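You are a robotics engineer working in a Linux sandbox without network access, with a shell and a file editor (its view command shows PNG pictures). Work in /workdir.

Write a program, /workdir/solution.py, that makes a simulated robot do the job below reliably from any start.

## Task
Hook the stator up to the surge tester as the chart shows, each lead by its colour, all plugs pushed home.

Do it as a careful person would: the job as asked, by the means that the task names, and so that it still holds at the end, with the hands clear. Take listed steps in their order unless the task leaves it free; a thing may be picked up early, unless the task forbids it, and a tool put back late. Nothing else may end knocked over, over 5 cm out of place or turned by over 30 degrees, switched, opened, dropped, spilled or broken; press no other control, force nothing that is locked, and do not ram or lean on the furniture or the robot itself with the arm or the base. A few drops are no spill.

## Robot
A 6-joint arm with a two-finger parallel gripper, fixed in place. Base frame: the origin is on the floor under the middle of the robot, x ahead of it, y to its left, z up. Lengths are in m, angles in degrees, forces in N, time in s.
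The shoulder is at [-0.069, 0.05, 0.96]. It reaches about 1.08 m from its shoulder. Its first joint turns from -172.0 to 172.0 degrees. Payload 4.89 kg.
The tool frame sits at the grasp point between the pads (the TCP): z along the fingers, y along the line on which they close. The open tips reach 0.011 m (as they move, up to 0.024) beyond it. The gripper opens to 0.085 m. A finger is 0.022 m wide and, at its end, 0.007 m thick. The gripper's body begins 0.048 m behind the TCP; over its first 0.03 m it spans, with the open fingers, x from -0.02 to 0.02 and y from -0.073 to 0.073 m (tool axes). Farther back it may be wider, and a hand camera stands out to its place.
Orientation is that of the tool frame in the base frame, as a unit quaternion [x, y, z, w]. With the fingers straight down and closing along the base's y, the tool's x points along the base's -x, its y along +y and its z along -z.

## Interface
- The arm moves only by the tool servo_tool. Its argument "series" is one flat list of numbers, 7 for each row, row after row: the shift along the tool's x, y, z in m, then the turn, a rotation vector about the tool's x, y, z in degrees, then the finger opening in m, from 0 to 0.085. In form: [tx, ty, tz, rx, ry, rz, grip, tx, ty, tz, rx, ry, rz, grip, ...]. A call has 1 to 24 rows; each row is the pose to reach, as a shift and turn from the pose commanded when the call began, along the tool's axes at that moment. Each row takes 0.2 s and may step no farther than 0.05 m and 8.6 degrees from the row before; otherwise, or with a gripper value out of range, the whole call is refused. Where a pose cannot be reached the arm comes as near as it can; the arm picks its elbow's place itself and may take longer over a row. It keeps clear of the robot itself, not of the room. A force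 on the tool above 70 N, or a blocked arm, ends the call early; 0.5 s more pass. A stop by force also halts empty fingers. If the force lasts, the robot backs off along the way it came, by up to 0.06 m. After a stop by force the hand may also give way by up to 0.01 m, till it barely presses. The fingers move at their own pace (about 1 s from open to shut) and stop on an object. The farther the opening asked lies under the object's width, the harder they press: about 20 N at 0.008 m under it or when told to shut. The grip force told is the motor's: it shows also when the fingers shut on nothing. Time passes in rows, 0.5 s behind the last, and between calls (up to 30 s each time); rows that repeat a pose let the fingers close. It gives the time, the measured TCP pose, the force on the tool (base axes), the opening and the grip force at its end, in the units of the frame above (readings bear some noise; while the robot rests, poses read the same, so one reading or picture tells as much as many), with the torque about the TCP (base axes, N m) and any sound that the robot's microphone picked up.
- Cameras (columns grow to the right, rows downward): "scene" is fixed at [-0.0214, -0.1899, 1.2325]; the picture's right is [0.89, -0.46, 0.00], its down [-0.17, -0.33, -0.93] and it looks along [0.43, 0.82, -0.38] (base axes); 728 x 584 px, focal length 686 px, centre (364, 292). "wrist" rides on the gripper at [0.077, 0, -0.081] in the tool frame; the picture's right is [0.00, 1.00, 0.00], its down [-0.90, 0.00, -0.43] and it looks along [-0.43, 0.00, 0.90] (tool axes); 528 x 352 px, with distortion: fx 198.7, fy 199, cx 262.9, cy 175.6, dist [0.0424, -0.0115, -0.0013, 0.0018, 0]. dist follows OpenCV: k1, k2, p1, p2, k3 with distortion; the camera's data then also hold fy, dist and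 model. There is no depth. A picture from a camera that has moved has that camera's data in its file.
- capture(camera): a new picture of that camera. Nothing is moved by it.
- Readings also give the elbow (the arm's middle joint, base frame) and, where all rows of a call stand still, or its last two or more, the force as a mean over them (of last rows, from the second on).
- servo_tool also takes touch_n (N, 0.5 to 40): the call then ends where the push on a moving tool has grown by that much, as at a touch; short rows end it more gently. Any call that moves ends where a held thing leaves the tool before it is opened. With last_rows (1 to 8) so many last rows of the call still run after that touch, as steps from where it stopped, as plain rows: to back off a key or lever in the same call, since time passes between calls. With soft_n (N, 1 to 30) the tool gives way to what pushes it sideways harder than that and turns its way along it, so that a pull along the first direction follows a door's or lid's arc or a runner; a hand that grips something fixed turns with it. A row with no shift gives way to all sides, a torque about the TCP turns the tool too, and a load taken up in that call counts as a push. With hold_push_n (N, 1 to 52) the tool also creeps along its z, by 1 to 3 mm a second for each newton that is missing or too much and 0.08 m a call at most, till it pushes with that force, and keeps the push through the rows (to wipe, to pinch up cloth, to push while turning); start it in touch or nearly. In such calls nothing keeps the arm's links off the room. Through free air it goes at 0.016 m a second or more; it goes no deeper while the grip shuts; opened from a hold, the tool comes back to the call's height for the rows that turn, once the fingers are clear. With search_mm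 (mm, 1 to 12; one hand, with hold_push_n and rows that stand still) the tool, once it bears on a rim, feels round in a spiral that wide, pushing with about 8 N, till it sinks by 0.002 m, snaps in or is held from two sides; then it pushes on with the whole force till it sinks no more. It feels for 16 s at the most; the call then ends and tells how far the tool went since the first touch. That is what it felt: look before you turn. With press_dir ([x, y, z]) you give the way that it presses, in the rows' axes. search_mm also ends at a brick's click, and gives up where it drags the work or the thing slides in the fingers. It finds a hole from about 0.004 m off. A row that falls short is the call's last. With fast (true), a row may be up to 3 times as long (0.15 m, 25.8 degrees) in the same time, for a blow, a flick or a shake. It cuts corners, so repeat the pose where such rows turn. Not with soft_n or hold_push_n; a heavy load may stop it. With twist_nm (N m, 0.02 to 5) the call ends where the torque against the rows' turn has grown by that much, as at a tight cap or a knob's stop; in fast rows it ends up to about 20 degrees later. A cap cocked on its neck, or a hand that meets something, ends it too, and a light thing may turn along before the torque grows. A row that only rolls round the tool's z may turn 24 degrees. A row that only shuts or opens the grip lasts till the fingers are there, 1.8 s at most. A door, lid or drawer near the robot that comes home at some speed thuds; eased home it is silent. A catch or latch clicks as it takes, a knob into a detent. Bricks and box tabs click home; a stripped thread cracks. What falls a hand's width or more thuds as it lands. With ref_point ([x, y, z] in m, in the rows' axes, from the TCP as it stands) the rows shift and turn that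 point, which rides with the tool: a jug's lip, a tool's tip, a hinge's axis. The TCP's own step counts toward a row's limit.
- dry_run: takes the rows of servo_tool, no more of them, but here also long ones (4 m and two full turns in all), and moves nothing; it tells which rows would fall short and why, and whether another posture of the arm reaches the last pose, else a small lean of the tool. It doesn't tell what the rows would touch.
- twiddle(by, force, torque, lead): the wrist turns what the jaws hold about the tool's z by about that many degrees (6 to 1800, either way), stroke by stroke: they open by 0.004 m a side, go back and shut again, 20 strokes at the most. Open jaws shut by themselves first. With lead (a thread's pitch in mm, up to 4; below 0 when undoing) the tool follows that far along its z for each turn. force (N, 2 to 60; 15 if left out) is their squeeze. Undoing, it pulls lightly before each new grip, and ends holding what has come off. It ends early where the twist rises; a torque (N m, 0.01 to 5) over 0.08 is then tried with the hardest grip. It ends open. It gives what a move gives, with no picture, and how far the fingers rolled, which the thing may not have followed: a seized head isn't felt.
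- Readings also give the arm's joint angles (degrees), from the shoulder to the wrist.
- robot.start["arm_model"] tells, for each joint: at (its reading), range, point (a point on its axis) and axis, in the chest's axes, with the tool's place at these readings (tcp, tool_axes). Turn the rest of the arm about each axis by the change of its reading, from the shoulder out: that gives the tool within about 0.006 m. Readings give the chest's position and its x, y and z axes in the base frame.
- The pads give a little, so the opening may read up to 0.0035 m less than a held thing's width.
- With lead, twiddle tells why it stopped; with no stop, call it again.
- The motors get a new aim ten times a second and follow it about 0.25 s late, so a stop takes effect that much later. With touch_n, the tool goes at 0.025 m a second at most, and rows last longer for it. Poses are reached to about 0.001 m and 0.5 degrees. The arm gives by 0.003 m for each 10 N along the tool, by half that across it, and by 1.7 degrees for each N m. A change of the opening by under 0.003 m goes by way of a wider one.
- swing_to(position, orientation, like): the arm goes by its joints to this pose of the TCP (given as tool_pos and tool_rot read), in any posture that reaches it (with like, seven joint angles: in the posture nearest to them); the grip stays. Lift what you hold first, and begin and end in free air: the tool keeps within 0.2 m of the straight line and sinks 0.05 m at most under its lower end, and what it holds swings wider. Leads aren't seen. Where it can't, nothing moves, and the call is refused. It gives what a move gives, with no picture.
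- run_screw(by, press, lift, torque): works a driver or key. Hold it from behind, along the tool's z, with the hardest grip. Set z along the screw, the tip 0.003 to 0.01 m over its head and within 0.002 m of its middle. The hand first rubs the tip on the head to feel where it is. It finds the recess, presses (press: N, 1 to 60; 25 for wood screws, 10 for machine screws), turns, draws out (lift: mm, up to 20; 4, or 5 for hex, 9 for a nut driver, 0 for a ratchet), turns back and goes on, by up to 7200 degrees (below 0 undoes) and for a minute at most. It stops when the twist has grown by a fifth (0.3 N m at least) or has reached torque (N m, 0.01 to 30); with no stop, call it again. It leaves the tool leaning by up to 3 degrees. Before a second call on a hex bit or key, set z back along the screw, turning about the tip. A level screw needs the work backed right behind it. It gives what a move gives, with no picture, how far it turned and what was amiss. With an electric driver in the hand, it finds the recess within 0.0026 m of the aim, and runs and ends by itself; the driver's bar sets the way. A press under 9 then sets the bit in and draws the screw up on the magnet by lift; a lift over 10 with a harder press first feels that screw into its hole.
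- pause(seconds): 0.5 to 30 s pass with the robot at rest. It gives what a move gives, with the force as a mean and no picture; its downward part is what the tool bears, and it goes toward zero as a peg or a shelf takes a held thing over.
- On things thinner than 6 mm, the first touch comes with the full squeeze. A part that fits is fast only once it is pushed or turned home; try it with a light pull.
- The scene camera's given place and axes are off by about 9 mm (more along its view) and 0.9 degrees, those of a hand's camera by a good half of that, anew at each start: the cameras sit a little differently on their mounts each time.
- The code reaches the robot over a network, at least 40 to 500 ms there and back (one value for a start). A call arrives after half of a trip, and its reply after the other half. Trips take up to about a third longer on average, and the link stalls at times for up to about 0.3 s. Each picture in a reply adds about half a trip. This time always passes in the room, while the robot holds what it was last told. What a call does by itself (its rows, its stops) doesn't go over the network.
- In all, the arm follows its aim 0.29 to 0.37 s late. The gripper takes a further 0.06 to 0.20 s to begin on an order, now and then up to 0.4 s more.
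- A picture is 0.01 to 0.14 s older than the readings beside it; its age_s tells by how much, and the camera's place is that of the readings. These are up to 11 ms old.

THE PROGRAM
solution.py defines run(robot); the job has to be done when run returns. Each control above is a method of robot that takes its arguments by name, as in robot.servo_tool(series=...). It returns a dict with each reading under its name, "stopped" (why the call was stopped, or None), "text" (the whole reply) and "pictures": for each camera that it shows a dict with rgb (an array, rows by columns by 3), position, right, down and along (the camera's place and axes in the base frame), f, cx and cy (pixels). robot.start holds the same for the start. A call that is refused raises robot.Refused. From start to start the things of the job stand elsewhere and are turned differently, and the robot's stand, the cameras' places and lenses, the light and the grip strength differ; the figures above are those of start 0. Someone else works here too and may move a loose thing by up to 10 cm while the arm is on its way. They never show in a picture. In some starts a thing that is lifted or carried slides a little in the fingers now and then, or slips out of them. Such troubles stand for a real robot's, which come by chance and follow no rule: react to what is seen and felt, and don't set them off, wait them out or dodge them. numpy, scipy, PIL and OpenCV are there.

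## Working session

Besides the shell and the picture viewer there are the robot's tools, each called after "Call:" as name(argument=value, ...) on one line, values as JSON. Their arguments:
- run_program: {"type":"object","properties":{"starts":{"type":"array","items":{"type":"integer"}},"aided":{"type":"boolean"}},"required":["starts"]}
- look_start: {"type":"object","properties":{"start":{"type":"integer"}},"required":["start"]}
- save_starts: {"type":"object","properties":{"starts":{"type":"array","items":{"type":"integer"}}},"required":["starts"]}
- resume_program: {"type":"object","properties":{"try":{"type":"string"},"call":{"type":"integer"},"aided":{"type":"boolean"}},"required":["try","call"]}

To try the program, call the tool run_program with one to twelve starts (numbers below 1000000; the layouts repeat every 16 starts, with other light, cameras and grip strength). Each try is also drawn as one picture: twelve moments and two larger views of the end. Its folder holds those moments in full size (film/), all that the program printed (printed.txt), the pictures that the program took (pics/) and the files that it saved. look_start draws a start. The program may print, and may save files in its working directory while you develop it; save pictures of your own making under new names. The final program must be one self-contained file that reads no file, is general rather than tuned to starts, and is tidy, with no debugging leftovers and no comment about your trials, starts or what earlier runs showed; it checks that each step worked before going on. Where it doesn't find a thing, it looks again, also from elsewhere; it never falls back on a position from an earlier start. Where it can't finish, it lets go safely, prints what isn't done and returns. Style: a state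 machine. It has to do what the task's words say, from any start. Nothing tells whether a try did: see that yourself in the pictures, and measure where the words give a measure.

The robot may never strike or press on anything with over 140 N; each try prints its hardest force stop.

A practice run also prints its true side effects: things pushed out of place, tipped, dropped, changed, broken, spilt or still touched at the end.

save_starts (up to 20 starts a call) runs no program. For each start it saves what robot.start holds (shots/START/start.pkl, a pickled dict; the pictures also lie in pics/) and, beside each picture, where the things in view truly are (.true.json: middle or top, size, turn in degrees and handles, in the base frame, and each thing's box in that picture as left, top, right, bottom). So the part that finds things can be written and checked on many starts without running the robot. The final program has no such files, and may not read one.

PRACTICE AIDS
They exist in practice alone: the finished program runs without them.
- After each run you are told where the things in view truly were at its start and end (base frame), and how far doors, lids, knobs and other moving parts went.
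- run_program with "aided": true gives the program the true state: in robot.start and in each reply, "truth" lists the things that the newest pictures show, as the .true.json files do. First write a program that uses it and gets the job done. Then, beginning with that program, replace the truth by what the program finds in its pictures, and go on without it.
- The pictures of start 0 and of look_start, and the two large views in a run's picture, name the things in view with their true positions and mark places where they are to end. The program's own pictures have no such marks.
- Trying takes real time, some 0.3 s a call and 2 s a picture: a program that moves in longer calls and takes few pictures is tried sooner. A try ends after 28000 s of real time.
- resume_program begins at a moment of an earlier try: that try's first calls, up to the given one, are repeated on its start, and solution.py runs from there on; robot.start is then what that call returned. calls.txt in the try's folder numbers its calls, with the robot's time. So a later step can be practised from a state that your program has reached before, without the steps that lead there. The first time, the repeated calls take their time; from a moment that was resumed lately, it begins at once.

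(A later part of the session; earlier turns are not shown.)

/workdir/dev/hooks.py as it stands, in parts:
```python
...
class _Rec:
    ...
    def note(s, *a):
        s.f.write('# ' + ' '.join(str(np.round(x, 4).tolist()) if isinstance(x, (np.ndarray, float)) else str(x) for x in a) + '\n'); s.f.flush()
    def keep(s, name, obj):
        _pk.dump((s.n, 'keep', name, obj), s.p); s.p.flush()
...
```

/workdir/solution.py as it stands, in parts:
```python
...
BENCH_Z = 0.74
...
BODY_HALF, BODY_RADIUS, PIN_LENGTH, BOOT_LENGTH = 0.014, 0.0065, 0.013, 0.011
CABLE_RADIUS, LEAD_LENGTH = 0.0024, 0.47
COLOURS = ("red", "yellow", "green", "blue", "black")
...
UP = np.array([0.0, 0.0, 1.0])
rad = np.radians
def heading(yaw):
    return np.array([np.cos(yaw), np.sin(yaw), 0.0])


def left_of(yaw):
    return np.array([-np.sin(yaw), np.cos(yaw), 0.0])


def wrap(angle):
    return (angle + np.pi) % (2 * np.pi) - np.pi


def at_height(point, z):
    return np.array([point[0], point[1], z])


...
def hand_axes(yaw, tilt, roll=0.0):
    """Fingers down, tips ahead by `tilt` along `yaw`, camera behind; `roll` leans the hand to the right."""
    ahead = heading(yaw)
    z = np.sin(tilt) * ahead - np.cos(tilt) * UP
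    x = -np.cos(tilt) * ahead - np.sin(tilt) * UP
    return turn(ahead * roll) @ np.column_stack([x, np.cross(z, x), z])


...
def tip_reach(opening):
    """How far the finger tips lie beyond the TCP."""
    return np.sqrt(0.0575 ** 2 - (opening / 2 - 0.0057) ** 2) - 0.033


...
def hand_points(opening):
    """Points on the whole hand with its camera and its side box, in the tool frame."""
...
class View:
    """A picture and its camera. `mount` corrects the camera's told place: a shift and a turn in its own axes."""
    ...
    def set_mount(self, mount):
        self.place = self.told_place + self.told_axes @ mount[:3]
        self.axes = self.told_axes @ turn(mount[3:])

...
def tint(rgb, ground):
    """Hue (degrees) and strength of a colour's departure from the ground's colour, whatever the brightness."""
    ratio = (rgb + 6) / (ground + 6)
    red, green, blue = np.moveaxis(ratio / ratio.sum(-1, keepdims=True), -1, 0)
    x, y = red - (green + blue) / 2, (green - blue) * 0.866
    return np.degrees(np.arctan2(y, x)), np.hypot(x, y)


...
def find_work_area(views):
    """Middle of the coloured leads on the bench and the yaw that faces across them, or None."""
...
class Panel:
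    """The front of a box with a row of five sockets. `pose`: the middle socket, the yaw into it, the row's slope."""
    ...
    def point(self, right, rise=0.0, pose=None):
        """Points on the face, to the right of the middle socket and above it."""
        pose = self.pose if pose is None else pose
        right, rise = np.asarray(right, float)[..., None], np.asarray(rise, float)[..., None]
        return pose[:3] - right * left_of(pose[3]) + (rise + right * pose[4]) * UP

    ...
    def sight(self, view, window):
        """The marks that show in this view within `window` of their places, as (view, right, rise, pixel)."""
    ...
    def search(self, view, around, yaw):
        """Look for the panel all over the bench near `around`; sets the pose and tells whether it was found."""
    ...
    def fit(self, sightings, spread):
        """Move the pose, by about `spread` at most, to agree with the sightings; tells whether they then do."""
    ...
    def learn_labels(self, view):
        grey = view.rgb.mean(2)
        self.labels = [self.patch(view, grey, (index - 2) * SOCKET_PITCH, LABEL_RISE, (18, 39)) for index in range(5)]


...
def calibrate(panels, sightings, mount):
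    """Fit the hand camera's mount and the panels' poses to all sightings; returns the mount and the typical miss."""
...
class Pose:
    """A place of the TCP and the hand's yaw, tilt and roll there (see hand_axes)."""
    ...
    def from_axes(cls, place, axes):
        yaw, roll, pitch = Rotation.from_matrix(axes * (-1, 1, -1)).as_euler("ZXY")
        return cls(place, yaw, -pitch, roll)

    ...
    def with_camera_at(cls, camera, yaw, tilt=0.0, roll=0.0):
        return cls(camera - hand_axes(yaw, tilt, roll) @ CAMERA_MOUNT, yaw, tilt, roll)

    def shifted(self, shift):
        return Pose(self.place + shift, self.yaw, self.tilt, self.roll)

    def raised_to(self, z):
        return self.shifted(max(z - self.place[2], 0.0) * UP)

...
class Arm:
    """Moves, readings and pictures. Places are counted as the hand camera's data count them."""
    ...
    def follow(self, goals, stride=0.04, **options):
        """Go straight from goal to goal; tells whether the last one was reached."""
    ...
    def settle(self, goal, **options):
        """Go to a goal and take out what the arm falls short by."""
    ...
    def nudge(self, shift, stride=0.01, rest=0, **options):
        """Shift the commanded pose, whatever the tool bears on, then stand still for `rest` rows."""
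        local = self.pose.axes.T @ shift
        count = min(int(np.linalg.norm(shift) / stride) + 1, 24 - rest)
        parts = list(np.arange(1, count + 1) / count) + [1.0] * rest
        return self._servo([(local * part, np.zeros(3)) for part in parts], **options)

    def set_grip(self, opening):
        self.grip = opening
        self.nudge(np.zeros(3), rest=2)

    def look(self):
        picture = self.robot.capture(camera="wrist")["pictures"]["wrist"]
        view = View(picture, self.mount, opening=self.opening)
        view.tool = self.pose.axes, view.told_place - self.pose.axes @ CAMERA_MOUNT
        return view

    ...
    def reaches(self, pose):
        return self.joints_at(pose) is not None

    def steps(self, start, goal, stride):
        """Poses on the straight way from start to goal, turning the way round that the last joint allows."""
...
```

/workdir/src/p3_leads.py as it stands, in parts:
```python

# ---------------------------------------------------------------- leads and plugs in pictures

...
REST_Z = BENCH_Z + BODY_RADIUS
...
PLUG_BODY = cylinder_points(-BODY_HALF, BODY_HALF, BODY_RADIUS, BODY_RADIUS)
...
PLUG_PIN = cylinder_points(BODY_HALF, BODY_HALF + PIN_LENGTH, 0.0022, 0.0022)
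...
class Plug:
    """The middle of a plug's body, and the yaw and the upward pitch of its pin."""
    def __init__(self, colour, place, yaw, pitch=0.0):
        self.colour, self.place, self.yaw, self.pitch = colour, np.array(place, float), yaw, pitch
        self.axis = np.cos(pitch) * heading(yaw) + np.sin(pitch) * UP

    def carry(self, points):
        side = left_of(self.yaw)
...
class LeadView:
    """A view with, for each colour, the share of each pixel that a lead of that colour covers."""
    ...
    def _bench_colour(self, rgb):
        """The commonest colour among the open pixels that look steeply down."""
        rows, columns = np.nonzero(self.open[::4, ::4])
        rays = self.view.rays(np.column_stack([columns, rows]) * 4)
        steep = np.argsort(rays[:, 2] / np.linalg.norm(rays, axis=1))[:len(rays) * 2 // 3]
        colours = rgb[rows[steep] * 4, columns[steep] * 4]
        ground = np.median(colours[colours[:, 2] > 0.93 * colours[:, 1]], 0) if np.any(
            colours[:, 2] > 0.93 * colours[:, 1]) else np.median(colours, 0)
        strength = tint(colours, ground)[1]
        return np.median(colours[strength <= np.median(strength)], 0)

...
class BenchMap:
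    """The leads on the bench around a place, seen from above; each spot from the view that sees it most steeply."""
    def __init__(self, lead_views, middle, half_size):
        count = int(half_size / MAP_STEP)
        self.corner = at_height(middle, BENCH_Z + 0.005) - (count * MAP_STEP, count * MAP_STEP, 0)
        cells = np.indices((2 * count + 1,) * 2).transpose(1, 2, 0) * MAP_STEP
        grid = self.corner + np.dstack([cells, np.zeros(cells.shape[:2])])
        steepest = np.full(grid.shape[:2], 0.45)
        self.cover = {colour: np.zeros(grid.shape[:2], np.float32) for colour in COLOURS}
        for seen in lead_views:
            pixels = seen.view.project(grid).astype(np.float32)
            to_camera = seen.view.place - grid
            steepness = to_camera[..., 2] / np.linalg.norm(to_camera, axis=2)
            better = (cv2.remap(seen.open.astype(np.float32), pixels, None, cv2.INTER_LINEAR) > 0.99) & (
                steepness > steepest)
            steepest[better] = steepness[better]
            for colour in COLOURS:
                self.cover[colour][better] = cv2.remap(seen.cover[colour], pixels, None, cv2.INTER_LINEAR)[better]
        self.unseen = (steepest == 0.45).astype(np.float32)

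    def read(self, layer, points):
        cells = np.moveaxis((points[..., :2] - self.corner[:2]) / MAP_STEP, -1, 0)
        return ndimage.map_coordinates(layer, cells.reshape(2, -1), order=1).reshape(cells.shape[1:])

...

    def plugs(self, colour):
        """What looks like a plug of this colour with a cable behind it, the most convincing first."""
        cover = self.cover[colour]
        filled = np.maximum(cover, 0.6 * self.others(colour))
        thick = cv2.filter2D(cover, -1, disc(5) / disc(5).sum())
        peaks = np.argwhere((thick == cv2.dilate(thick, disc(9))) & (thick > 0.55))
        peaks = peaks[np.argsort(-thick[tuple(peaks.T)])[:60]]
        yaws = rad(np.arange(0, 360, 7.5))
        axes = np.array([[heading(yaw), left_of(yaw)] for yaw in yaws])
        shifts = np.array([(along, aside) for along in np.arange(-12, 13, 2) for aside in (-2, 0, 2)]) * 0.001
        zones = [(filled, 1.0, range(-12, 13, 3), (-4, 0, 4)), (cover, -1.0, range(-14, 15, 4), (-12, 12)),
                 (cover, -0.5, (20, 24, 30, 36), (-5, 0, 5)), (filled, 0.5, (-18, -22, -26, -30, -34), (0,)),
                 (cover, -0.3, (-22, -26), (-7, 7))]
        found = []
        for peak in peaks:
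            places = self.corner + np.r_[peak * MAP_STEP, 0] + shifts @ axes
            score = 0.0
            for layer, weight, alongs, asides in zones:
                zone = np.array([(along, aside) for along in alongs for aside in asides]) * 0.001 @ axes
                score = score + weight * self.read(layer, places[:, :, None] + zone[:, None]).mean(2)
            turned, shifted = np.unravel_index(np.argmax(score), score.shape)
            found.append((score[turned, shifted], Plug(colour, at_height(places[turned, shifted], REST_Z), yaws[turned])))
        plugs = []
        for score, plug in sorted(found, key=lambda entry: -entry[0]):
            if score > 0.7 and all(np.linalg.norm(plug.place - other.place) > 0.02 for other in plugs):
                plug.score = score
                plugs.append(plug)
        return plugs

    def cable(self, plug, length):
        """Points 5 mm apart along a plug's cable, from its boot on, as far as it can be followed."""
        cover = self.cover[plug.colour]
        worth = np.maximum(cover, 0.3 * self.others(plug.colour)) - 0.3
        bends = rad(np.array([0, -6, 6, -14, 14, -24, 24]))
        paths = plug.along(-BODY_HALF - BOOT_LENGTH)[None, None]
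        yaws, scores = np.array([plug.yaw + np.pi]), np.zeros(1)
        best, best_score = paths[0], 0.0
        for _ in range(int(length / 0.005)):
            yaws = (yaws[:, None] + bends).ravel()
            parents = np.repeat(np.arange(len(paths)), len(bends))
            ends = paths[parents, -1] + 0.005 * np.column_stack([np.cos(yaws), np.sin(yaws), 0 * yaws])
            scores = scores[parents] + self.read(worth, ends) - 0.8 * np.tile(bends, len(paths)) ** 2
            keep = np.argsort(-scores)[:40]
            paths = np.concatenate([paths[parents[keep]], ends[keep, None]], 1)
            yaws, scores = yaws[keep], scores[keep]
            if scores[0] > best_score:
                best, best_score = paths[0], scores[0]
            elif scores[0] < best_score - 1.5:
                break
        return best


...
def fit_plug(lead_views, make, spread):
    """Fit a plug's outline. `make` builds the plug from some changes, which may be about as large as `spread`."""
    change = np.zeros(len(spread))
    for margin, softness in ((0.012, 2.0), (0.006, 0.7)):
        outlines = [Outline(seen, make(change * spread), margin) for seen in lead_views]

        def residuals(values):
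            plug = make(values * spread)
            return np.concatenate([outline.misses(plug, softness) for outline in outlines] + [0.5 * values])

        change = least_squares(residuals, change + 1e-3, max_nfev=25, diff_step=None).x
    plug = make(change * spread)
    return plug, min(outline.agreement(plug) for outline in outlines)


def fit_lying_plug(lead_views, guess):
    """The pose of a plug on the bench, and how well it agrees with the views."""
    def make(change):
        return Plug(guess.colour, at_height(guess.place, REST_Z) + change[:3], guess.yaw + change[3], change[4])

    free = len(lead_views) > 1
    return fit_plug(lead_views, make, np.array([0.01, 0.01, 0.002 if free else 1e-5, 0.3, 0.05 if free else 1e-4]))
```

View /workdir/tmp/m.png

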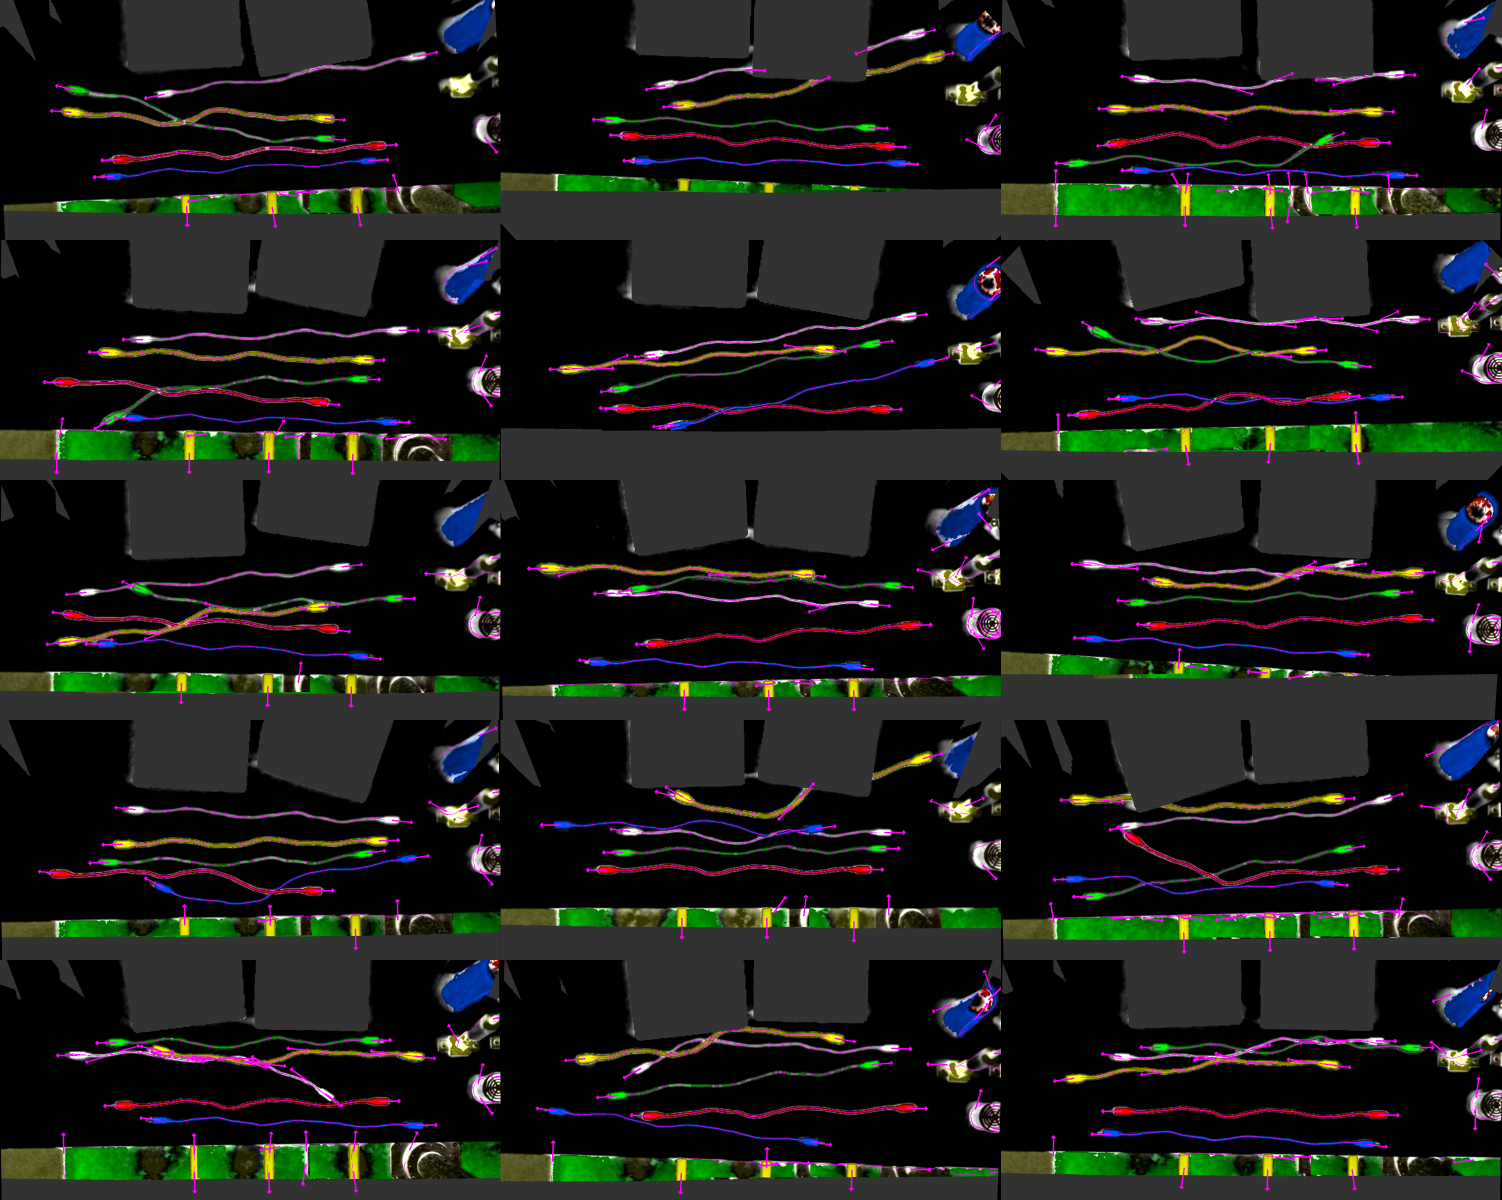

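```bash
cd /workdir && python3 - <<'E'
s=open('src/p3_leads.py').read()
a=s.index("        plugs = []\n        for score, plug in sorted(found"); b=s.index("    def cable(self")
s=s[:a]+'''        plugs = []
        for score, plug in sorted(found, key=lambda entry: -entry[0]):
            if score > 0.8 and all(np.linalg.norm(plug.place - other.place) > 0.02 for other in plugs):
                plugs.append(plug)
        return plugs

'''+s[b:]
s=s.replace('''        self.corner = at_height(middle''','''        self.views = lead_views
        self.corner = at_height(middle''')
s=s.replace('''    def plugs(self, colour):
        """What looks like a plug of this colour with a cable behind it, the most convincing first."""''','''    def plugs(self, colour):
        """The plugs of this colour that lie in view, each with its cable, the most convincing first."""
        plugs = []
        for guess in self._candidates(colour)[:8]:
            if len(self.cable(guess, 0.06)) < 8:
                continue
            for seen in sorted(self.views, key=lambda seen: np.linalg.norm(seen.view.place - guess.place))[:2]:
                plug, agreement = fit_lying_plug([seen], guess)
                if agreement > 0.62:
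                    plug.cable = self.cable(plug, LEAD_LENGTH - 0.02)
                    plugs.append((agreement + 0.002 * len(plug.cable), plug))
                    break
        return [plug for _, plug in sorted(plugs, key=lambda entry: -entry[0])]

    def _candidates(self, colour):
        """Places and yaws where a body-sized patch of this colour ends a thin line."""''')
s=s.replace('''        self.axis = np.cos(pitch) * heading(yaw) + np.sin(pitch) * UP
''','''        self.axis = np.cos(pitch) * heading(yaw) + np.sin(pitch) * UP
        self.cable = None
''')
s=s.replace(''', max_nfev=25, diff_step=None).x''',''', max_nfev=25).x''')
s=s.replace('''        ground = np.median(colours[colours[:, 2] > 0.93 * colours[:, 1]], 0) if np.any(
            colours[:, 2] > 0.93 * colours[:, 1]) else np.median(colours, 0)
        strength = tint(colours, ground)[1]
''','''        bluish = colours[:, 2] > 0.93 * colours[:, 1]
        strength = tint(colours, np.median(colours[bluish] if bluish.any() else colours, 0))[1]
''')
s=s.replace('''        self.cover = {colour: np.zeros(grid.shape[:2], np.float32) for colour in COLOURS}
        for seen''','''        self.cover = {colour: np.zeros(grid.shape[:2], np.float32) for colour in COLOURS}
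        for seen''')
s+='''

class Hold:
    """Where a held plug sits in the hand."""

    def __init__(self, plug, pose):
        self.colour, self.place, self.axis = plug.colour, (plug.place - pose.place) @ pose.axes, plug.axis @ pose.axes

    def plug(self, pose):
        axis = pose.axes @ self.axis
        return Plug(self.colour, pose.carry(self.place), np.arctan2(axis[1], axis[0]), np.arcsin(axis[2]))

    def pose_for(self, place, yaw):
        """The hand's pose that has the plug level at this place and yaw."""
        pose = Pose(place, yaw - np.arcsin(self.axis[1]), np.arctan2(self.axis[2], -self.axis[0]))
        return pose.shifted(-pose.axes @ self.place)

    def refit(self, seen, spread):
        """The hold as this view shows it, and how well it agrees; `spread` is (along, aside, up, yaw, pitch)."""
        pose = Pose.from_axes(seen.view.tool[1], seen.view.tool[0])
        old = self.plug(pose)

        def make(change):
            return Plug(self.colour, old.carry(change[:3]), old.yaw + change[3], old.pitch + change[4])

        plug, agreement = fit_plug([seen], make, np.array(spread))
        return Hold(plug, pose), agreement
'''
open('src/p3_leads.py','w').write(s)
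E
cat > src/p5_plan.py <<'E'


# ---------------------------------------------------------------- where the hand may go

FINGER_HALF_WIDTH, FINGER_THICKNESS = 0.011, 0.008
STAND_OFF = 0.085


def patch(alongs, asides):
    """A level grid of offsets, given in millimetres."""
    return np.array([(along, aside, 0.0) for along in alongs for aside in asides]) * 0.001


def laid(offsets, place, yaw):
    return offsets @ np.array([heading(yaw), left_of(yaw), UP]) + place


def tips_on_bench(place, yaw, tilt):
    """The pose that has the middle of the nearly shut finger tips over a place and their rear edge on the bench."""
    tip = tip_reach(2 * BODY_RADIUS)
    height = BENCH_Z + tip * np.cos(tilt) + FINGER_HALF_WIDTH * abs(np.sin(tilt))
    return Pose(at_height(place, height) - tip * np.sin(tilt) * heading(yaw), yaw, tilt)


class Pinch:
    """A pose with the finger tips on the bench, the opening to come down with, and what lies under the fingers."""

    def __init__(self, pose, opening, crowding):
        self.pose, self.opening, self.crowding = pose, opening, crowding


class Planner:
    """Knows the boxes and the seated plugs, and picks poses and ways that keep clear of them."""

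    def __init__(self, arm, panels, seated):
        self.arm, self.panels, self.seated = arm, panels, seated
        self.shapes = {}
        self.bench = None

    @property
    def front(self):
        """The point on the bench between the two faces."""
        return at_height(np.mean([panel.pose[:3] for panel in self.panels], 0), BENCH_Z)

    @property
    def yaw(self):
        """The yaw that faces both boxes."""
        across = self.panels[0].pose[:3] - self.panels[1].pose[:3]
        yaw = np.arctan2(-across[0], across[1])
        return yaw if np.cos(yaw - self.panels[0].yaw) > 0 else wrap(yaw + np.pi)

    def box_distance(self, points):
        return np.min([panel.distance(points) for panel in self.panels], 0)

    def distance(self, points):
        """How far points are from the boxes and the seated plugs."""
        distance = self.box_distance(points)
        for socket in self.seated:
            offsets, out = points - socket.place, -heading(socket.yaw)
            beside = offsets - np.clip(offsets @ out, 0, 0.042)[..., None] * out
            distance = np.minimum(distance, np.linalg.norm(beside, axis=-1) - BODY_RADIUS)
        return distance

    def hand(self, pose, opening):
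        key = round(max(opening, 0.0), 3)
        if key not in self.shapes:
            self.shapes[key] = hand_points(key)
        return pose.carry(self.shapes[key])

    def room(self, pose, opening, hold=None):
        """The least distance of the hand, and of a plug in it, from the boxes and the seated plugs."""
        points = self.hand(pose, opening)
        if hold:
            points = np.vstack([points, hold.plug(pose).carry(np.vstack([PLUG_BODY, PLUG_PIN]))])
        return self.distance(points).min()

    def room_above(self, pose, opening):
        """The room on the way down to a pose."""
        return min(self.room(pose.shifted(rise * UP), opening) for rise in (0.0, 0.012, 0.025, 0.05))

    def way_is_clear(self, poses, opening, margin, hold=None):
        """Whether straight moves through these poses keep the margin, or what the two ends leave of it."""
        margin = min(margin, *(self.room(pose, opening, hold) - 0.002 for pose in (poses[0], poses[-1])))
        return all(self.room(step, opening, hold) > margin
                   for start, goal in zip(poses, poses[1:]) for step in self.arm.steps(start, goal, 0.015))

    def way_over(self, start, goal, opening):
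        """Poses that take the empty hand up, across and down to a goal."""
        near = np.linalg.norm((goal.place - start.place)[:2]) < 0.06 and abs(wrap(goal.yaw - start.yaw)) < rad(30)
        for height in ([0.0] if near else []) + [0.16, 0.2, 0.25, 0.3]:
            way = [start.raised_to(BENCH_Z + height), goal.raised_to(BENCH_Z + height), goal]
            if self.way_is_clear([start] + way, opening, 0.02):
                break
        return way

    def way_round(self, start, goal, hold):
        """Poses that take a held plug to a goal at its height, round the boxes; None if there is no such way."""
        back = -heading(self.yaw)
        along = goal.place - start.place
        along -= (along @ back) * back
        detours = [[]] + [[Pose(start.place + out * back + share * along, start.yaw + turned * wrap(goal.yaw - start.yaw),
                                start.tilt)]
                          for out in (0.02, 0.04, 0.07, 0.1, 0.14, 0.18) for share in (0.4, 0.15, 0.0)
                          for turned in (0.5, 0.0)]
        for detour in detours:
            if self.way_is_clear([start] + detour + [goal], 2 * BODY_RADIUS, 0.012, hold) and all(
                    map(self.arm.reaches, detour)):
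                return detour + [goal]
        return None

    def _best(self, options, margin):
        """The cheapest of some (cost, pinch) that the arm can reach and come down to."""
        for _, pinch in sorted(options, key=lambda option: option[0]):
            if (self.room(pinch.pose, pinch.opening) > margin and self.room_above(pinch.pose, pinch.opening) > margin
                    and self.arm.reaches(pinch.pose) and self.arm.reaches(pinch.pose.shifted(0.055 * UP))):
                return pinch
        return None

    @staticmethod
    def _crowding(chart, layer, place, yaw, inner, opening):
        """How much of other leads lies where the fingers come down and shut."""
        asides = np.arange(inner * 1000, (opening / 2 + FINGER_THICKNESS) * 1000 + 1.1)
        sides = [chart.read(layer, laid(patch(range(-13, 10, 2), side * asides), place, yaw)) for side in (1, -1)]
        return float(np.sum(np.clip((np.array(sides) - 0.35) / 0.4, 0, 1))) / 20

    def grasp(self, plug, chart=None, margin=0.004):
        """How to take a plug by its body so that it can be pushed home; None if the hand has no room."""
        others = chart and chart.others(plug.colour)
        place, options = plug.along(-0.0015), []
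        for skew in (0, -8, 8, -16, 16):
            yaw = plug.yaw + rad(skew)
            for play in (0.011, 0.007, 0.0045):
                opening = 2 * BODY_RADIUS + play + 0.02 * np.tan(rad(abs(skew)))
                crowding = self._crowding(chart, others, place, yaw, 0.0085, opening) if chart else 0.0
                for tilt in (20, 25, 30):
                    cost = 3 * min(crowding, 1) + crowding + abs(skew) / 16 + (tilt - 20) / 12 + (0.011 - play) * 60
                    options.append((cost, Pinch(tips_on_bench(place, yaw, rad(tilt)), opening, crowding)))
        return self._best(options, margin)

    def cable_pinch(self, plug, chart, skip=()):
        """How to take a lead by its cable near the plug; None if no spot is free."""
        others, options = chart.others(plug.colour), []
        for index in range(3, min(len(plug.cable) - 2, 24)):
            place, along = plug.cable[index], plug.cable[index - 2] - plug.cable[index + 2]
            if chart.read(chart.cover[plug.colour], plug.cable[index - 2:index + 3]).min() < 0.3:
                continue
            repeats = sum(np.linalg.norm((place - tried)[:2]) < 0.012 for tried in skip)
            for skew in (0, -20, 20):
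                yaw, opening = np.arctan2(along[1], along[0]) + rad(skew), 0.014 + 0.02 * np.tan(rad(abs(skew)))
                crowding = self._crowding(chart, others, place, yaw, 0.004, opening)
                for tilt in (10, 25):
                    cost = 3 * crowding + index / 12 + abs(skew) / 30 + tilt / 40 + 2 * repeats
                    options.append((cost, Pinch(tips_on_bench(place, yaw, rad(tilt)), opening, crowding)))
        return self._best([option for option in options if option[1].crowding < 0.5], 0.005)

    def hook(self, plug, chart, skip=()):
        """Where shut fingers can get between a cable and the boxes, and how far to draw them back from there."""
        others, options = chart.others(plug.colour), []
        for index in range(1, min(len(plug.cable) - 2, 44)):
            place, along = plug.cable[index], plug.cable[max(index - 2, 0)] - plug.cable[index + 2]
            across = np.arctan2(along[0], -along[1])
            nearer = self.box_distance(place + 0.02 * np.array([heading(across), -heading(across)]))
            across += np.pi * np.argmin(nearer)
            repeats = sum(np.linalg.norm((place - tried)[:2]) < 0.02 for tried in skip)
            for skew in (0, -15, 15):
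                for gap in (0.005, 0.003):
                    yaw = across + rad(skew)
                    middle = place + (CABLE_RADIUS + gap + 0.01) * heading(yaw)
                    under = chart.read(others, laid(patch(range(-12, 3, 2), range(-9, 10, 2)), middle, yaw))
                    crowding = float(np.sum(np.clip((under - 0.35) / 0.4, 0, 1))) / 10
                    pinch = Pinch(tips_on_bench(middle, yaw, rad(25)), 0.0, crowding)
                    pinch.stroke = gap + min(0.035 + 0.002 * index, 0.075)
                    options.append((3 * crowding + index / 8 + abs(skew) / 30 - 100 * gap + 2 * repeats, pinch))
        return self._best(options, 0.003)

    def free_spot(self, plug, chart, anchor=None):
        """A nearby place and yaw on the bench where a plug could be grasped with ease."""
        taken = np.maximum(chart.others(plug.colour), chart.unseen * 0.5)
        close, wide = patch(range(-24, 31, 3), range(-21, 22, 3)), patch(range(-36, 41, 4), range(-32, 33, 4))
        options = []
        for shift in patch(range(-140, 41, 10), range(-160, 161, 10)):
            place = at_height(laid(shift, plug.place, plug.yaw), REST_Z)
            if cv2.pointPolygonTest(self.bench, tuple(place[:2] * 1000), True) < -5 or self.distance(place) < 0.06:
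                continue
            if anchor is not None and np.linalg.norm(place - anchor) > max(np.linalg.norm(plug.place - anchor), 0.4):
                continue
            for swing in (0, -25, 25):
                yaw = plug.yaw + rad(swing)
                crowding = sum(weight * np.clip(chart.read(taken, laid(zone, place, yaw)) - 0.25, 0, 1).mean()
                               for weight, zone in ((60, close), (12, wide)))
                options.append((crowding + 8 * np.linalg.norm(shift) + abs(swing) / 100, Plug(plug.colour, place, yaw)))
        for _, spot in sorted(options, key=lambda option: option[0])[:150]:
            pose = tips_on_bench(spot.place, spot.yaw, rad(22))
            if self.room(pose, 0.024) > 0.018 and self.arm.reaches(pose):
                return spot
        return None
E
cat > src/p6_job.py <<'E'


# ---------------------------------------------------------------- the job

CHART = {"red": ("A", "U"), "yellow": ("B", "V"), "blue": ("C", "W"),
         "black": ("SENSE", "TH"), "green": ("EARTH", "FRAME")}
LABELS = (("A", "B", "C", "SENSE", "EARTH"), ("W", "FRAME", "U", "TH", "V"))
WIDE_OPEN = 0.085
CARRY_Z = BENCH_Z + 0.062
PUSH_FORCE, PUSH_STIFFNESS = 16.0, 3000.0


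class Socket:
    """A socket, and the colour of the plug that belongs in it."""

    def __init__(self, panel, index, label, colour):
        self.panel, self.index, self.label, self.colour = panel, index, label, colour

    @property
    def place(self):
        return self.panel.socket(self.index)

    @property
    def yaw(self):
        return self.panel.yaw

    def plug(self, out=0.0):
        """The plug as it sits here, `out` short of home."""
        return Plug(self.colour, self.place - (BODY_HALF + out) * heading(self.yaw), self.yaw)


class Job:
    """A state machine: each state is a method that returns the next state, or None at the end."""

    def __init__(self, robot):
        self.robot, self.arm = robot, Arm(robot)
        self.panels = [Panel("tester", (1.0, 0.6, 0.17), 0.17, 0.125),
                       Panel("stator", (0.35, 1.0, 0.2), 0.19, 0.075, (0.012, 0.19, 0.09, 0.185))]
        self.sockets = [Socket(panel, labels.index(ends[side]), ends[side], colour)
                        for colour, ends in CHART.items()
                        for side, (panel, labels) in enumerate(zip(self.panels, LABELS))]
        self.seated = []
        self.plan = Planner(self.arm, self.panels, self.seated)
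        self.area = self.overview = self.close_up = None
        self.loose = {}
        self.plug = self.socket = self.pinch = self.hold = None
        self.tried_spots = []

    def run(self):
        state = self.find_bench
        for _ in range(400):
            state = state()
            if state is None:
                break

    # ------------------------------------------------------------ steps that states share

    def travel(self, goal, opening):
        """Take the empty hand to a goal over everything on the bench."""
        arm = self.arm
        if all(panel.pose is not None for panel in self.panels):
            rise, *way = self.plan.way_over(arm.pose, goal, max(opening, arm.opening))
        else:
            rise, way = arm.pose.raised_to(BENCH_Z + 0.26), [goal.raised_to(BENCH_Z + 0.26), goal]
        if rise.place[2] > arm.pose.place[2] + 0.005:
            arm.follow([rise])
        arm.grip = opening
        return arm.follow(way) or (not arm.reply["stopped"] and arm.swing(way[0]) and arm.follow([goal]))

    def look_from(self, camera, yaw, tilt, opening=WIDE_OPEN, roll=0.0):
        """A view from this camera place, or from as little higher or more tilted as room and reach demand."""
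        for more_tilt, rise in ((t, r) for t in (0, 8, 16, 24, 32) for r in np.arange(0, 0.16, 0.02)):
            pose = Pose.with_camera_at(camera + rise * UP, yaw, tilt + rad(more_tilt), roll)
            if self.plan.room(pose, opening) > 0.02 and self.arm.reaches(pose):
                self.travel(pose, opening)
                break
        return self.arm.look()

    def leads_in(self, view, hand_margin=2):
        return LeadView(view, self.panels, hand_margin)

    def open_sockets(self, colour):
        return [socket for socket in self.sockets if socket.colour == colour and socket not in self.seated]

    def anchor(self, colour):
        """Where the lead's other plug is seated, if it is."""
        return next((socket.place for socket in self.seated if socket.colour == colour), None)

    def loose_plugs(self, chart, colour):
        """The plugs of a colour on a map, leaving out the seated ones."""
        def is_seated(plug):
            return any(np.linalg.norm(np.cross(ray / np.linalg.norm(ray), socket.plug().place - plug.place)) < 0.018
                       for socket in self.seated if socket.colour == colour
                       for ray in (seen.view.place - plug.place for seen in chart.views))

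        return [plug for plug in chart.plugs(colour) if not is_seated(plug)]

    def touch_down(self, pinch):
        """Bring the finger tips down on the bench and just off it again; returns how far above it they met something."""
        arm = self.arm
        arm.grip = pinch.opening
        if arm.settle(pinch.pose.shifted(0.022 * UP), touch_n=4) and arm.nudge(-0.017 * UP, 0.005, touch_n=3):
            arm.nudge(-0.009 * UP, 0.0012, touch_n=2)
        height = arm.pose.place[2] - pinch.pose.place[2]
        arm.nudge((max(arm.force[2], 0.0) / 3300 + 0.0007) * UP)
        return height

    def let_go(self, opening=0.024):
        self.arm.set_grip(opening)
        self.hold = None

    def withdraw(self):
        self.arm.follow([self.arm.pose.raised_to(BENCH_Z + 0.1)], 0.02)

    # ------------------------------------------------------------ finding things

    def find_bench(self):
        self.area = find_work_area([View(picture) for picture in self.robot.start["pictures"].values()])
        return self.find_panels

    def find_panels(self):
        middle, yaw = self.area
        self.travel(Pose.with_camera_at(middle - 0.11 * heading(yaw) + 0.3 * UP, yaw, rad(22)), WIDE_OPEN)
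        self.first_view = self.arm.look()
        if all([panel.search(self.first_view, middle + 0.15 * heading(yaw), yaw) for panel in self.panels]):
            return self.measure_panels
        return None

    def measure_panels(self):
        """See each face from three sides, to fix the faces and the hand camera's mount together."""
        seen = [panel.sight(self.first_view, 0.008) for panel in self.panels]
        square_on = []
        for panel in self.panels:
            for swing, tilt, roll, distance in ((-30, 15, -10, 0.24), (0, 30, 0, 0.22), (30, 15, 10, 0.24)):
                yaw, tilt, roll = panel.yaw + rad(swing), rad(tilt), rad(roll)
                aim = hand_axes(yaw, tilt, roll) @ (-0.3, 0, 0.954)
                view = self.look_from(panel.pose[:3] - distance * aim, yaw, tilt, roll=roll)
                for other, sightings in zip(self.panels, seen):
                    sightings += other.sight(view, 0.012)
                self.arm.mount, miss = calibrate(self.panels, seen, self.arm.mount)
                if swing == 0:
                    square_on.append(view)
        for panel, view in zip(self.panels, square_on):
            view.set_mount(self.arm.mount)
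            panel.learn_labels(view)
        return self.scan

    def scan(self):
        """Map the bench before the boxes and find the loose plugs."""
        front, yaw = self.plan.front, self.plan.yaw
        sides = sorted((-0.24, 0.24), key=lambda side: np.linalg.norm(front + side * left_of(yaw) - self.arm.pose.place))
        views = [self.look_from(front - 0.17 * heading(yaw) + side * left_of(yaw) + 0.31 * UP, yaw, rad(-8))
                 for side in (sides[0], 0.0, sides[1])]
        self.overview = BenchMap([self.leads_in(view) for view in views], front - 0.1 * heading(yaw), 0.52)
        self.loose = {colour: self.loose_plugs(self.overview, colour)[:len(self.open_sockets(colour))]
                      for colour in COLOURS if self.open_sockets(colour)}
        if self.plan.bench is None:
            points = [plug.cable for plugs in self.loose.values() for plug in plugs] + [
                panel.point([-0.11, 0.11]) for panel in self.panels]
            self.plan.bench = cv2.convexHull((np.vstack(points)[:, :2] * 1000).astype(np.float32))
        return self.choose

    def choose(self):
        """Take next the plug that lies nearest the boxes."""
        plugs = [plug for plugs in self.loose.values() for plug in plugs]
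        if not plugs:
            return self.finish
        self.plug = min(plugs, key=lambda plug: self.plan.box_distance(plug.cable).min() * 0.5
                        + min(self.plan.box_distance(plug.place), 0.1))
        sockets = self.open_sockets(self.plug.colour)
        pair = self.loose[self.plug.colour]
        across = left_of(self.plan.yaw)
        sockets.sort(key=lambda socket: socket.place @ across)
        pair.sort(key=lambda plug: plug.place @ across)
        self.socket = sockets[pair.index(self.plug)] if len(pair) == len(sockets) else min(
            sockets, key=lambda socket: np.linalg.norm(socket.place - self.plug.place))
        return self.inspect

    def inspect(self):
        """Look at the chosen plug from close above and decide how to get it."""
        plug = self.plug
        view = self.look_from(at_height(plug.along(-0.05), BENCH_Z + 0.17), plug.yaw, 0.0, 0.03)
        self.close_up = BenchMap([self.leads_in(view)], plug.along(-0.04), 0.22)
        found = [seen for seen in self.loose_plugs(self.close_up, plug.colour)
                 if np.linalg.norm(seen.place - plug.place) < 0.13]
        if not found:
            return self.scan
        self.replace_plug(min(found, key=lambda seen: np.linalg.norm(seen.place - plug.place)))
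        if np.linalg.norm(self.plug.place - plug.place) > 0.03 or abs(wrap(self.plug.yaw - plug.yaw)) > rad(40):
            return self.inspect
        self.pinch = self.plan.grasp(self.plug, self.close_up)
        if self.pinch is None:
            return self.draw_out
        return self.grasp

    def replace_plug(self, plug):
        known = self.loose[plug.colour]
        known[known.index(self.plug)] = plug
        self.plug = plug

    # ------------------------------------------------------------ getting hold of a plug

    def draw_out(self):
        """Hook shut fingers behind a cable that lies too near the boxes and draw it into the open."""
        arm = self.arm
        hook = self.plan.hook(self.plug, self.close_up, self.tried_spots)
        if hook is None:
            return None
        self.tried_spots.append(hook.pose.place)
        self.travel(hook.pose.shifted(0.05 * UP), 0.0)
        if self.touch_down(hook) < 0.007:
            arm.nudge(-hook.stroke * heading(hook.pose.yaw), 0.005, touch_n=6)
            arm.nudge(0.004 * heading(hook.pose.yaw) + 0.003 * UP)
        self.withdraw()
        return self.inspect

    def grasp(self):
        """Look once more from the grasp's own direction, come down around the plug and shut the fingers."""
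        arm = self.arm
        self.travel(self.pinch.pose.shifted(0.05 * UP), self.pinch.opening)
        plug, agreement = fit_lying_plug(self.close_up.views + [self.leads_in(arm.look())], self.plug)
        if agreement < 0.5:
            return self.inspect
        plug.cable = self.plug.cable
        self.replace_plug(plug)
        self.pinch = self.plan.grasp(plug, self.close_up, 0.002)
        if self.pinch is None:
            return self.inspect
        height = self.touch_down(self.pinch)
        arm.set_grip(0.0)
        if not 0.01 < arm.opening < 0.0142 or height > 0.002:
            self.let_go(self.pinch.opening)
            self.withdraw()
            return None
        self.hold = Hold(Plug(plug.colour, plug.place, arm.pose.yaw, plug.pitch), arm.pose)
        self.hold.place[1] = 0.0
        return self.carry

    # ------------------------------------------------------------ plugging in

    def carry(self):
        """Lift the plug and bring it before its socket."""
        arm, socket = self.arm, self.socket
        self.hold, agreement = self.hold.refit(self.leads_in(arm.look(), 0), (0.002, 0.001, 0.0003, 0.02, 0.02))
        lifted = arm.pose.shifted((CARRY_Z - self.hold.plug(arm.pose).place[2]) * UP)
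        goal = self.hold.pose_for(at_height(socket.plug(STAND_OFF).place, CARRY_Z), socket.yaw)
        way = self.plan.way_round(lifted, goal, self.hold)
        if way is None or not arm.follow([lifted] + way, 0.02, touch_n=4):
            return None
        return self.aim

    def aim(self):
        """Measure the socket and the plug in the hand afresh, then set the pin before the hole."""
        arm, socket = self.arm, self.socket
        view = arm.look()
        sightings = socket.panel.sight(view, 0.006)
        if len(sightings) < 2 or not socket.panel.fit(sightings, (0.002, 0.002, 0.0005, 0.01, 0.002)):
            return None
        self.hold, agreement = self.hold.refit(self.leads_in(view, 0), (0.001, 0.001, 0.002, 0.02, 0.1))
        before = self.hold.pose_for(socket.plug(PIN_LENGTH + 0.006).place, socket.yaw)
        if not (arm.follow([before.shifted((CARRY_Z - socket.place[2]) * UP), before], 0.02, touch_n=4)
                and arm.settle(before)):
            return None
        return self.push_home

    def short_of_home(self):
        return (self.socket.plug().place - self.hold.plug(self.arm.pose).place) @ heading(self.socket.yaw)

    def push_home(self):
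        arm, ahead = self.arm, heading(self.socket.yaw)
        arm.sounds.clear()
        arm.nudge((self.short_of_home() - 0.005) * ahead, 0.002, touch_n=3)
        if self.short_of_home() > PIN_LENGTH - 0.003:
            arm.nudge(np.zeros(3), rest=4, hold_push_n=9, search_mm=5, press_dir=(ahead @ arm.pose.axes).tolist())
        for _ in range(8):
            missing = PUSH_FORCE + arm.force @ ahead
            if missing < 1.5 or (arm.sounds and missing < 6):
                break
            arm.nudge((missing / PUSH_STIFFNESS + max(self.short_of_home() - 0.004, 0)) * ahead, 0.0015, rest=2)
        home = bool(arm.sounds) and self.short_of_home() < 0.003
        arm.nudge(min(arm.force @ ahead + 2, 0) / PUSH_STIFFNESS * ahead, 0.003, rest=2)
        if not home:
            return None
        self.let_go()
        self.seated.append(self.socket)
        self.loose[self.plug.colour].remove(self.plug)
        arm.follow([arm.pose.shifted(0.025 * UP - 0.004 * ahead), arm.pose.shifted(0.06 * UP - 0.03 * ahead)], 0.02)
        return self.choose

    def finish(self):
        self.look_from(self.plan.front - 0.1 * heading(self.plan.yaw) + 0.31 * UP, self.plan.yaw, 0.0)
        return None


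def run(robot):
    Job(robot).run()
E
cat > dev/log.py <<'E'


# ======== development logging
def _fmt(x):
    if isinstance(x, Plug): return f'{x.colour}@{np.round(x.place,4).tolist()} y{np.degrees(x.yaw):.1f} p{np.degrees(x.pitch):.1f}' + (f' c{len(x.cable)}' if x.cable is not None else '')
    if isinstance(x, Hold): return f'hold{np.round(x.place*1000,1).tolist()} y{np.degrees(np.arcsin(x.axis[1])):.1f} t{np.degrees(np.arctan2(x.axis[2],-x.axis[0])):.1f}'
    if isinstance(x, Pose): return f'P{np.round(x.place,4).tolist()} y{np.degrees(x.yaw):.0f} t{np.degrees(x.tilt):.0f}'
    if isinstance(x, Pinch): return f'pinch {_fmt(x.pose)} w{x.opening*1000:.0f} cr{x.crowding:.2f}'
    if isinstance(x, (list, tuple)): return '[' + ', '.join(map(_fmt, x)) + ']'
    if isinstance(x, (np.ndarray, float)): return str(np.round(x, 4).tolist())
    return getattr(x, '__name__', None) or str(x)
_R = [None]; _STATES = []
def _wrap(owner, name, after=None):
    f = owner[name] if isinstance(owner, dict) else getattr(owner, name, None)
    if f is None: return
    def g(*a, **k):
        r = f(*a, **k)
        if _R[0]: _R[0].note(name, '->', _fmt(after(a, r) if after else r))
        return r
    g.__name__ = name
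    owner.__setitem__(name, g) if isinstance(owner, dict) else setattr(owner, name, g)
for _n in ('touch_down', 'loose_plugs', 'short_of_home', 'seated_gap', 'pinned'): _wrap(Job, _n)
_wrap(Job, 'replace_plug', lambda a, r: a[1])
for _n in ('grasp', 'hook', 'cable_pinch', 'free_spot', 'way_round'): _wrap(Planner, _n)
_wrap(Hold, 'refit', lambda a, r: (a[0],) + r)
_wrap(Panel, 'fit', lambda a, r: (a[0].name, len(a[1]), r, a[0].pose))
def _state(name):
    f = getattr(Job, name)
    def g(self):
        _R[0].keep('job', dict(state=name, mount=self.arm.mount, offset=self.arm.offset, poses=[p.pose for p in self.panels], seated=[s.label for s in self.seated]))
        _R[0].note('=====', name, self.socket.label if self.socket else '', self.socket.colour if self.socket else '', f'cpu{_tm.process_time():.0f}')
        _STATES.append(name + (':' + self.socket.label if name in ('push_home',) else ''))
        return f(self)
    g.__name__ = name
    setattr(Job, name, g)
import inspect as _ins, re as _re
for _n in 'find_bench look_around find_panels measure_panels read_chart scan choose inspect draw_out grasp tow free_lead carry aim push_home put_down reseat check finish'.split():
    if hasattr(Job, _n): _state(_n)
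def run(robot):
    _R[0] = _Rec(robot); job = _JOB(_R[0])
    try: job.run()
    finally:
        usual = 'find_bench find_panels measure_panels read_chart choose grasp carry aim finish push_home'.split()
        from collections import Counter
        print(len(job.seated), 'seated;', dict(Counter(s for s in _STATES if s.split(':')[0] not in usual)), 'pushes', sum(s.startswith('push') for s in _STATES), 'last', _STATES[-1])
_JOB = Job
E
cat > dev/build.sh <<'E'
#!/bin/bash
cd /workdir; cat src/p*.py dev/hooks.py dev/log.py "$@" > solution.py; python3 -c "import ast;ast.parse(open('solution.py').read())" && python3 -c "exec(open('solution.py').read())"
E
chmod +x dev/build.sh; dev/build.sh
```

```text
(no output)
```

Call:
run_program(starts=[41,35])

```text
start 41: the program ran to its end; ended at 77 s after 49 calls; force stops 0; side effects: none; picture: runs/012_start41/film.png
truly, at the start (base frame, m): red test lead middle [0.346, 0.67, 0.743]; red test plug middle [0.36, 0.926, 0.746], turned 0.0 degrees; red test plug middle [0.316, 0.417, 0.747], turned -7.0 degrees; yellow test lead middle [0.416, 0.542, 0.743]; yellow test plug middle [0.417, 0.799, 0.746], turned 2.0 degrees; yellow test plug middle [0.413, 0.284, 0.746], turned 177.0 degrees; blue test lead middle [0.33, 0.476, 0.743]; blue test plug middle [0.329, 0.722, 0.746], turned -25.0 degrees; blue test plug middle [0.377, 0.226, 0.746], turned 149.0 degrees; black test lead middle [0.471, 0.515, 0.743]; black test plug middle [0.485, 0.773, 0.746], turned -2.0 degrees; black test plug middle [0.454, 0.258, 0.746], turned 164.0 degrees; green test lead middle [0.379, 0.568, 0.743]; green test plug middle [0.381, 0.826, 0.746], turned 2.0 degrees; green test plug middle [0.388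, 0.311, 0.746], turned 164.0 degrees
truly, at the end (base frame, m): red test lead middle [0.346, 0.67, 0.743]; red test plug middle [0.36, 0.926, 0.746], turned 0.0 degrees; red test plug middle [0.316, 0.417, 0.747], turned -7.0 degrees; yellow test lead middle [0.416, 0.542, 0.743]; yellow test plug middle [0.417, 0.8, 0.746], turned 2.0 degrees; yellow test plug middle [0.413, 0.284, 0.747], turned 177.0 degrees; blue test lead middle [0.33, 0.476, 0.743]; blue test plug middle [0.329, 0.722, 0.746], turned -25.0 degrees; blue test plug middle [0.377, 0.226, 0.746], turned 149.0 degrees; black test lead middle [0.451, 0.519, 0.744]; black test plug middle [0.437, 0.776, 0.747], turned -168.0 degrees; black test plug middle [0.435, 0.262, 0.747], turned 177.0 degrees; green test lead middle [0.379, 0.568, 0.743]; green test plug middle [0.381, 0.826, 0.746], turned 2.0 degrees; green test plug middle [0.388, 0.311, 0.746], turned 164.0 degrees; surge tester middle [0.614, 0.656, 0.803], turned -94.0 degrees
0 seated; {'scan': 1, 'inspect': 3, 'draw_out': 1} pushes 0 last grasp

start 35: the program ran to its end; ended at 60 s after 33 calls; force stops 0; side effects: sv black lead a is still touched; picture: runs/012_start35/film.png
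truly, at the start (base frame, m): red test lead middle [0.396, 0.66, 0.743]; red test plug middle [0.412, 0.917, 0.746], turned 2.0 degrees; red test plug middle [0.377, 0.402, 0.746], turned 23.0 degrees; yellow test lead middle [0.467, 0.572, 0.743]; yellow test plug middle [0.471, 0.83, 0.746], turned 1.0 degrees; yellow test plug middle [0.462, 0.314, 0.746], turned 176.0 degrees; blue test lead middle [0.341, 0.521, 0.743]; blue test plug middle [0.342, 0.779, 0.746], turned 2.0 degrees; blue test plug middle [0.338, 0.263, 0.746], turned 172.0 degrees; black test lead middle [0.511, 0.504, 0.743]; black test plug middle [0.498, 0.762, 0.746], turned 4.0 degrees; black test plug middle [0.522, 0.247, 0.746], turned 170.0 degrees; green test lead middle [0.406, 0.579, 0.743]; green test plug middle [0.338, 0.822, 0.746], turned 31.0 degrees; green test plug middle [0.423, 0.323, 0.746], turned -179.0 degrees; surge tester middle [0.648, 0.664, 0.803], turned -93.0 degrees
truly, at the end (base frame, m): red test lead middle [0.396, 0.66, 0.743]; red test plug middle [0.412, 0.917, 0.746], turned 2.0 degrees; red test plug middle [0.377, 0.402, 0.746], turned 23.0 degrees; yellow test lead middle [0.467, 0.572, 0.743]; yellow test plug middle [0.471, 0.83, 0.746], turned 3.0 degrees; blue test lead middle [0.341, 0.521, 0.743]; blue test plug middle [0.342, 0.779, 0.746], turned 2.0 degrees; black test lead middle [0.45, 0.476, 0.758]; black test plug middle [0.464, 0.634, 0.802], turned -109.0 degrees; green test lead middle [0.406, 0.579, 0.743]; green test plug middle [0.338, 0.822, 0.746], turned 31.0 degrees; surge tester middle [0.648, 0.664, 0.803], turned -93.0 degrees; stator contact block middle [0.668, 0.406, 0.831], turned -102.0 degrees
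0 seated; {'scan': 1, 'inspect': 1} pushes 0 last aim
```

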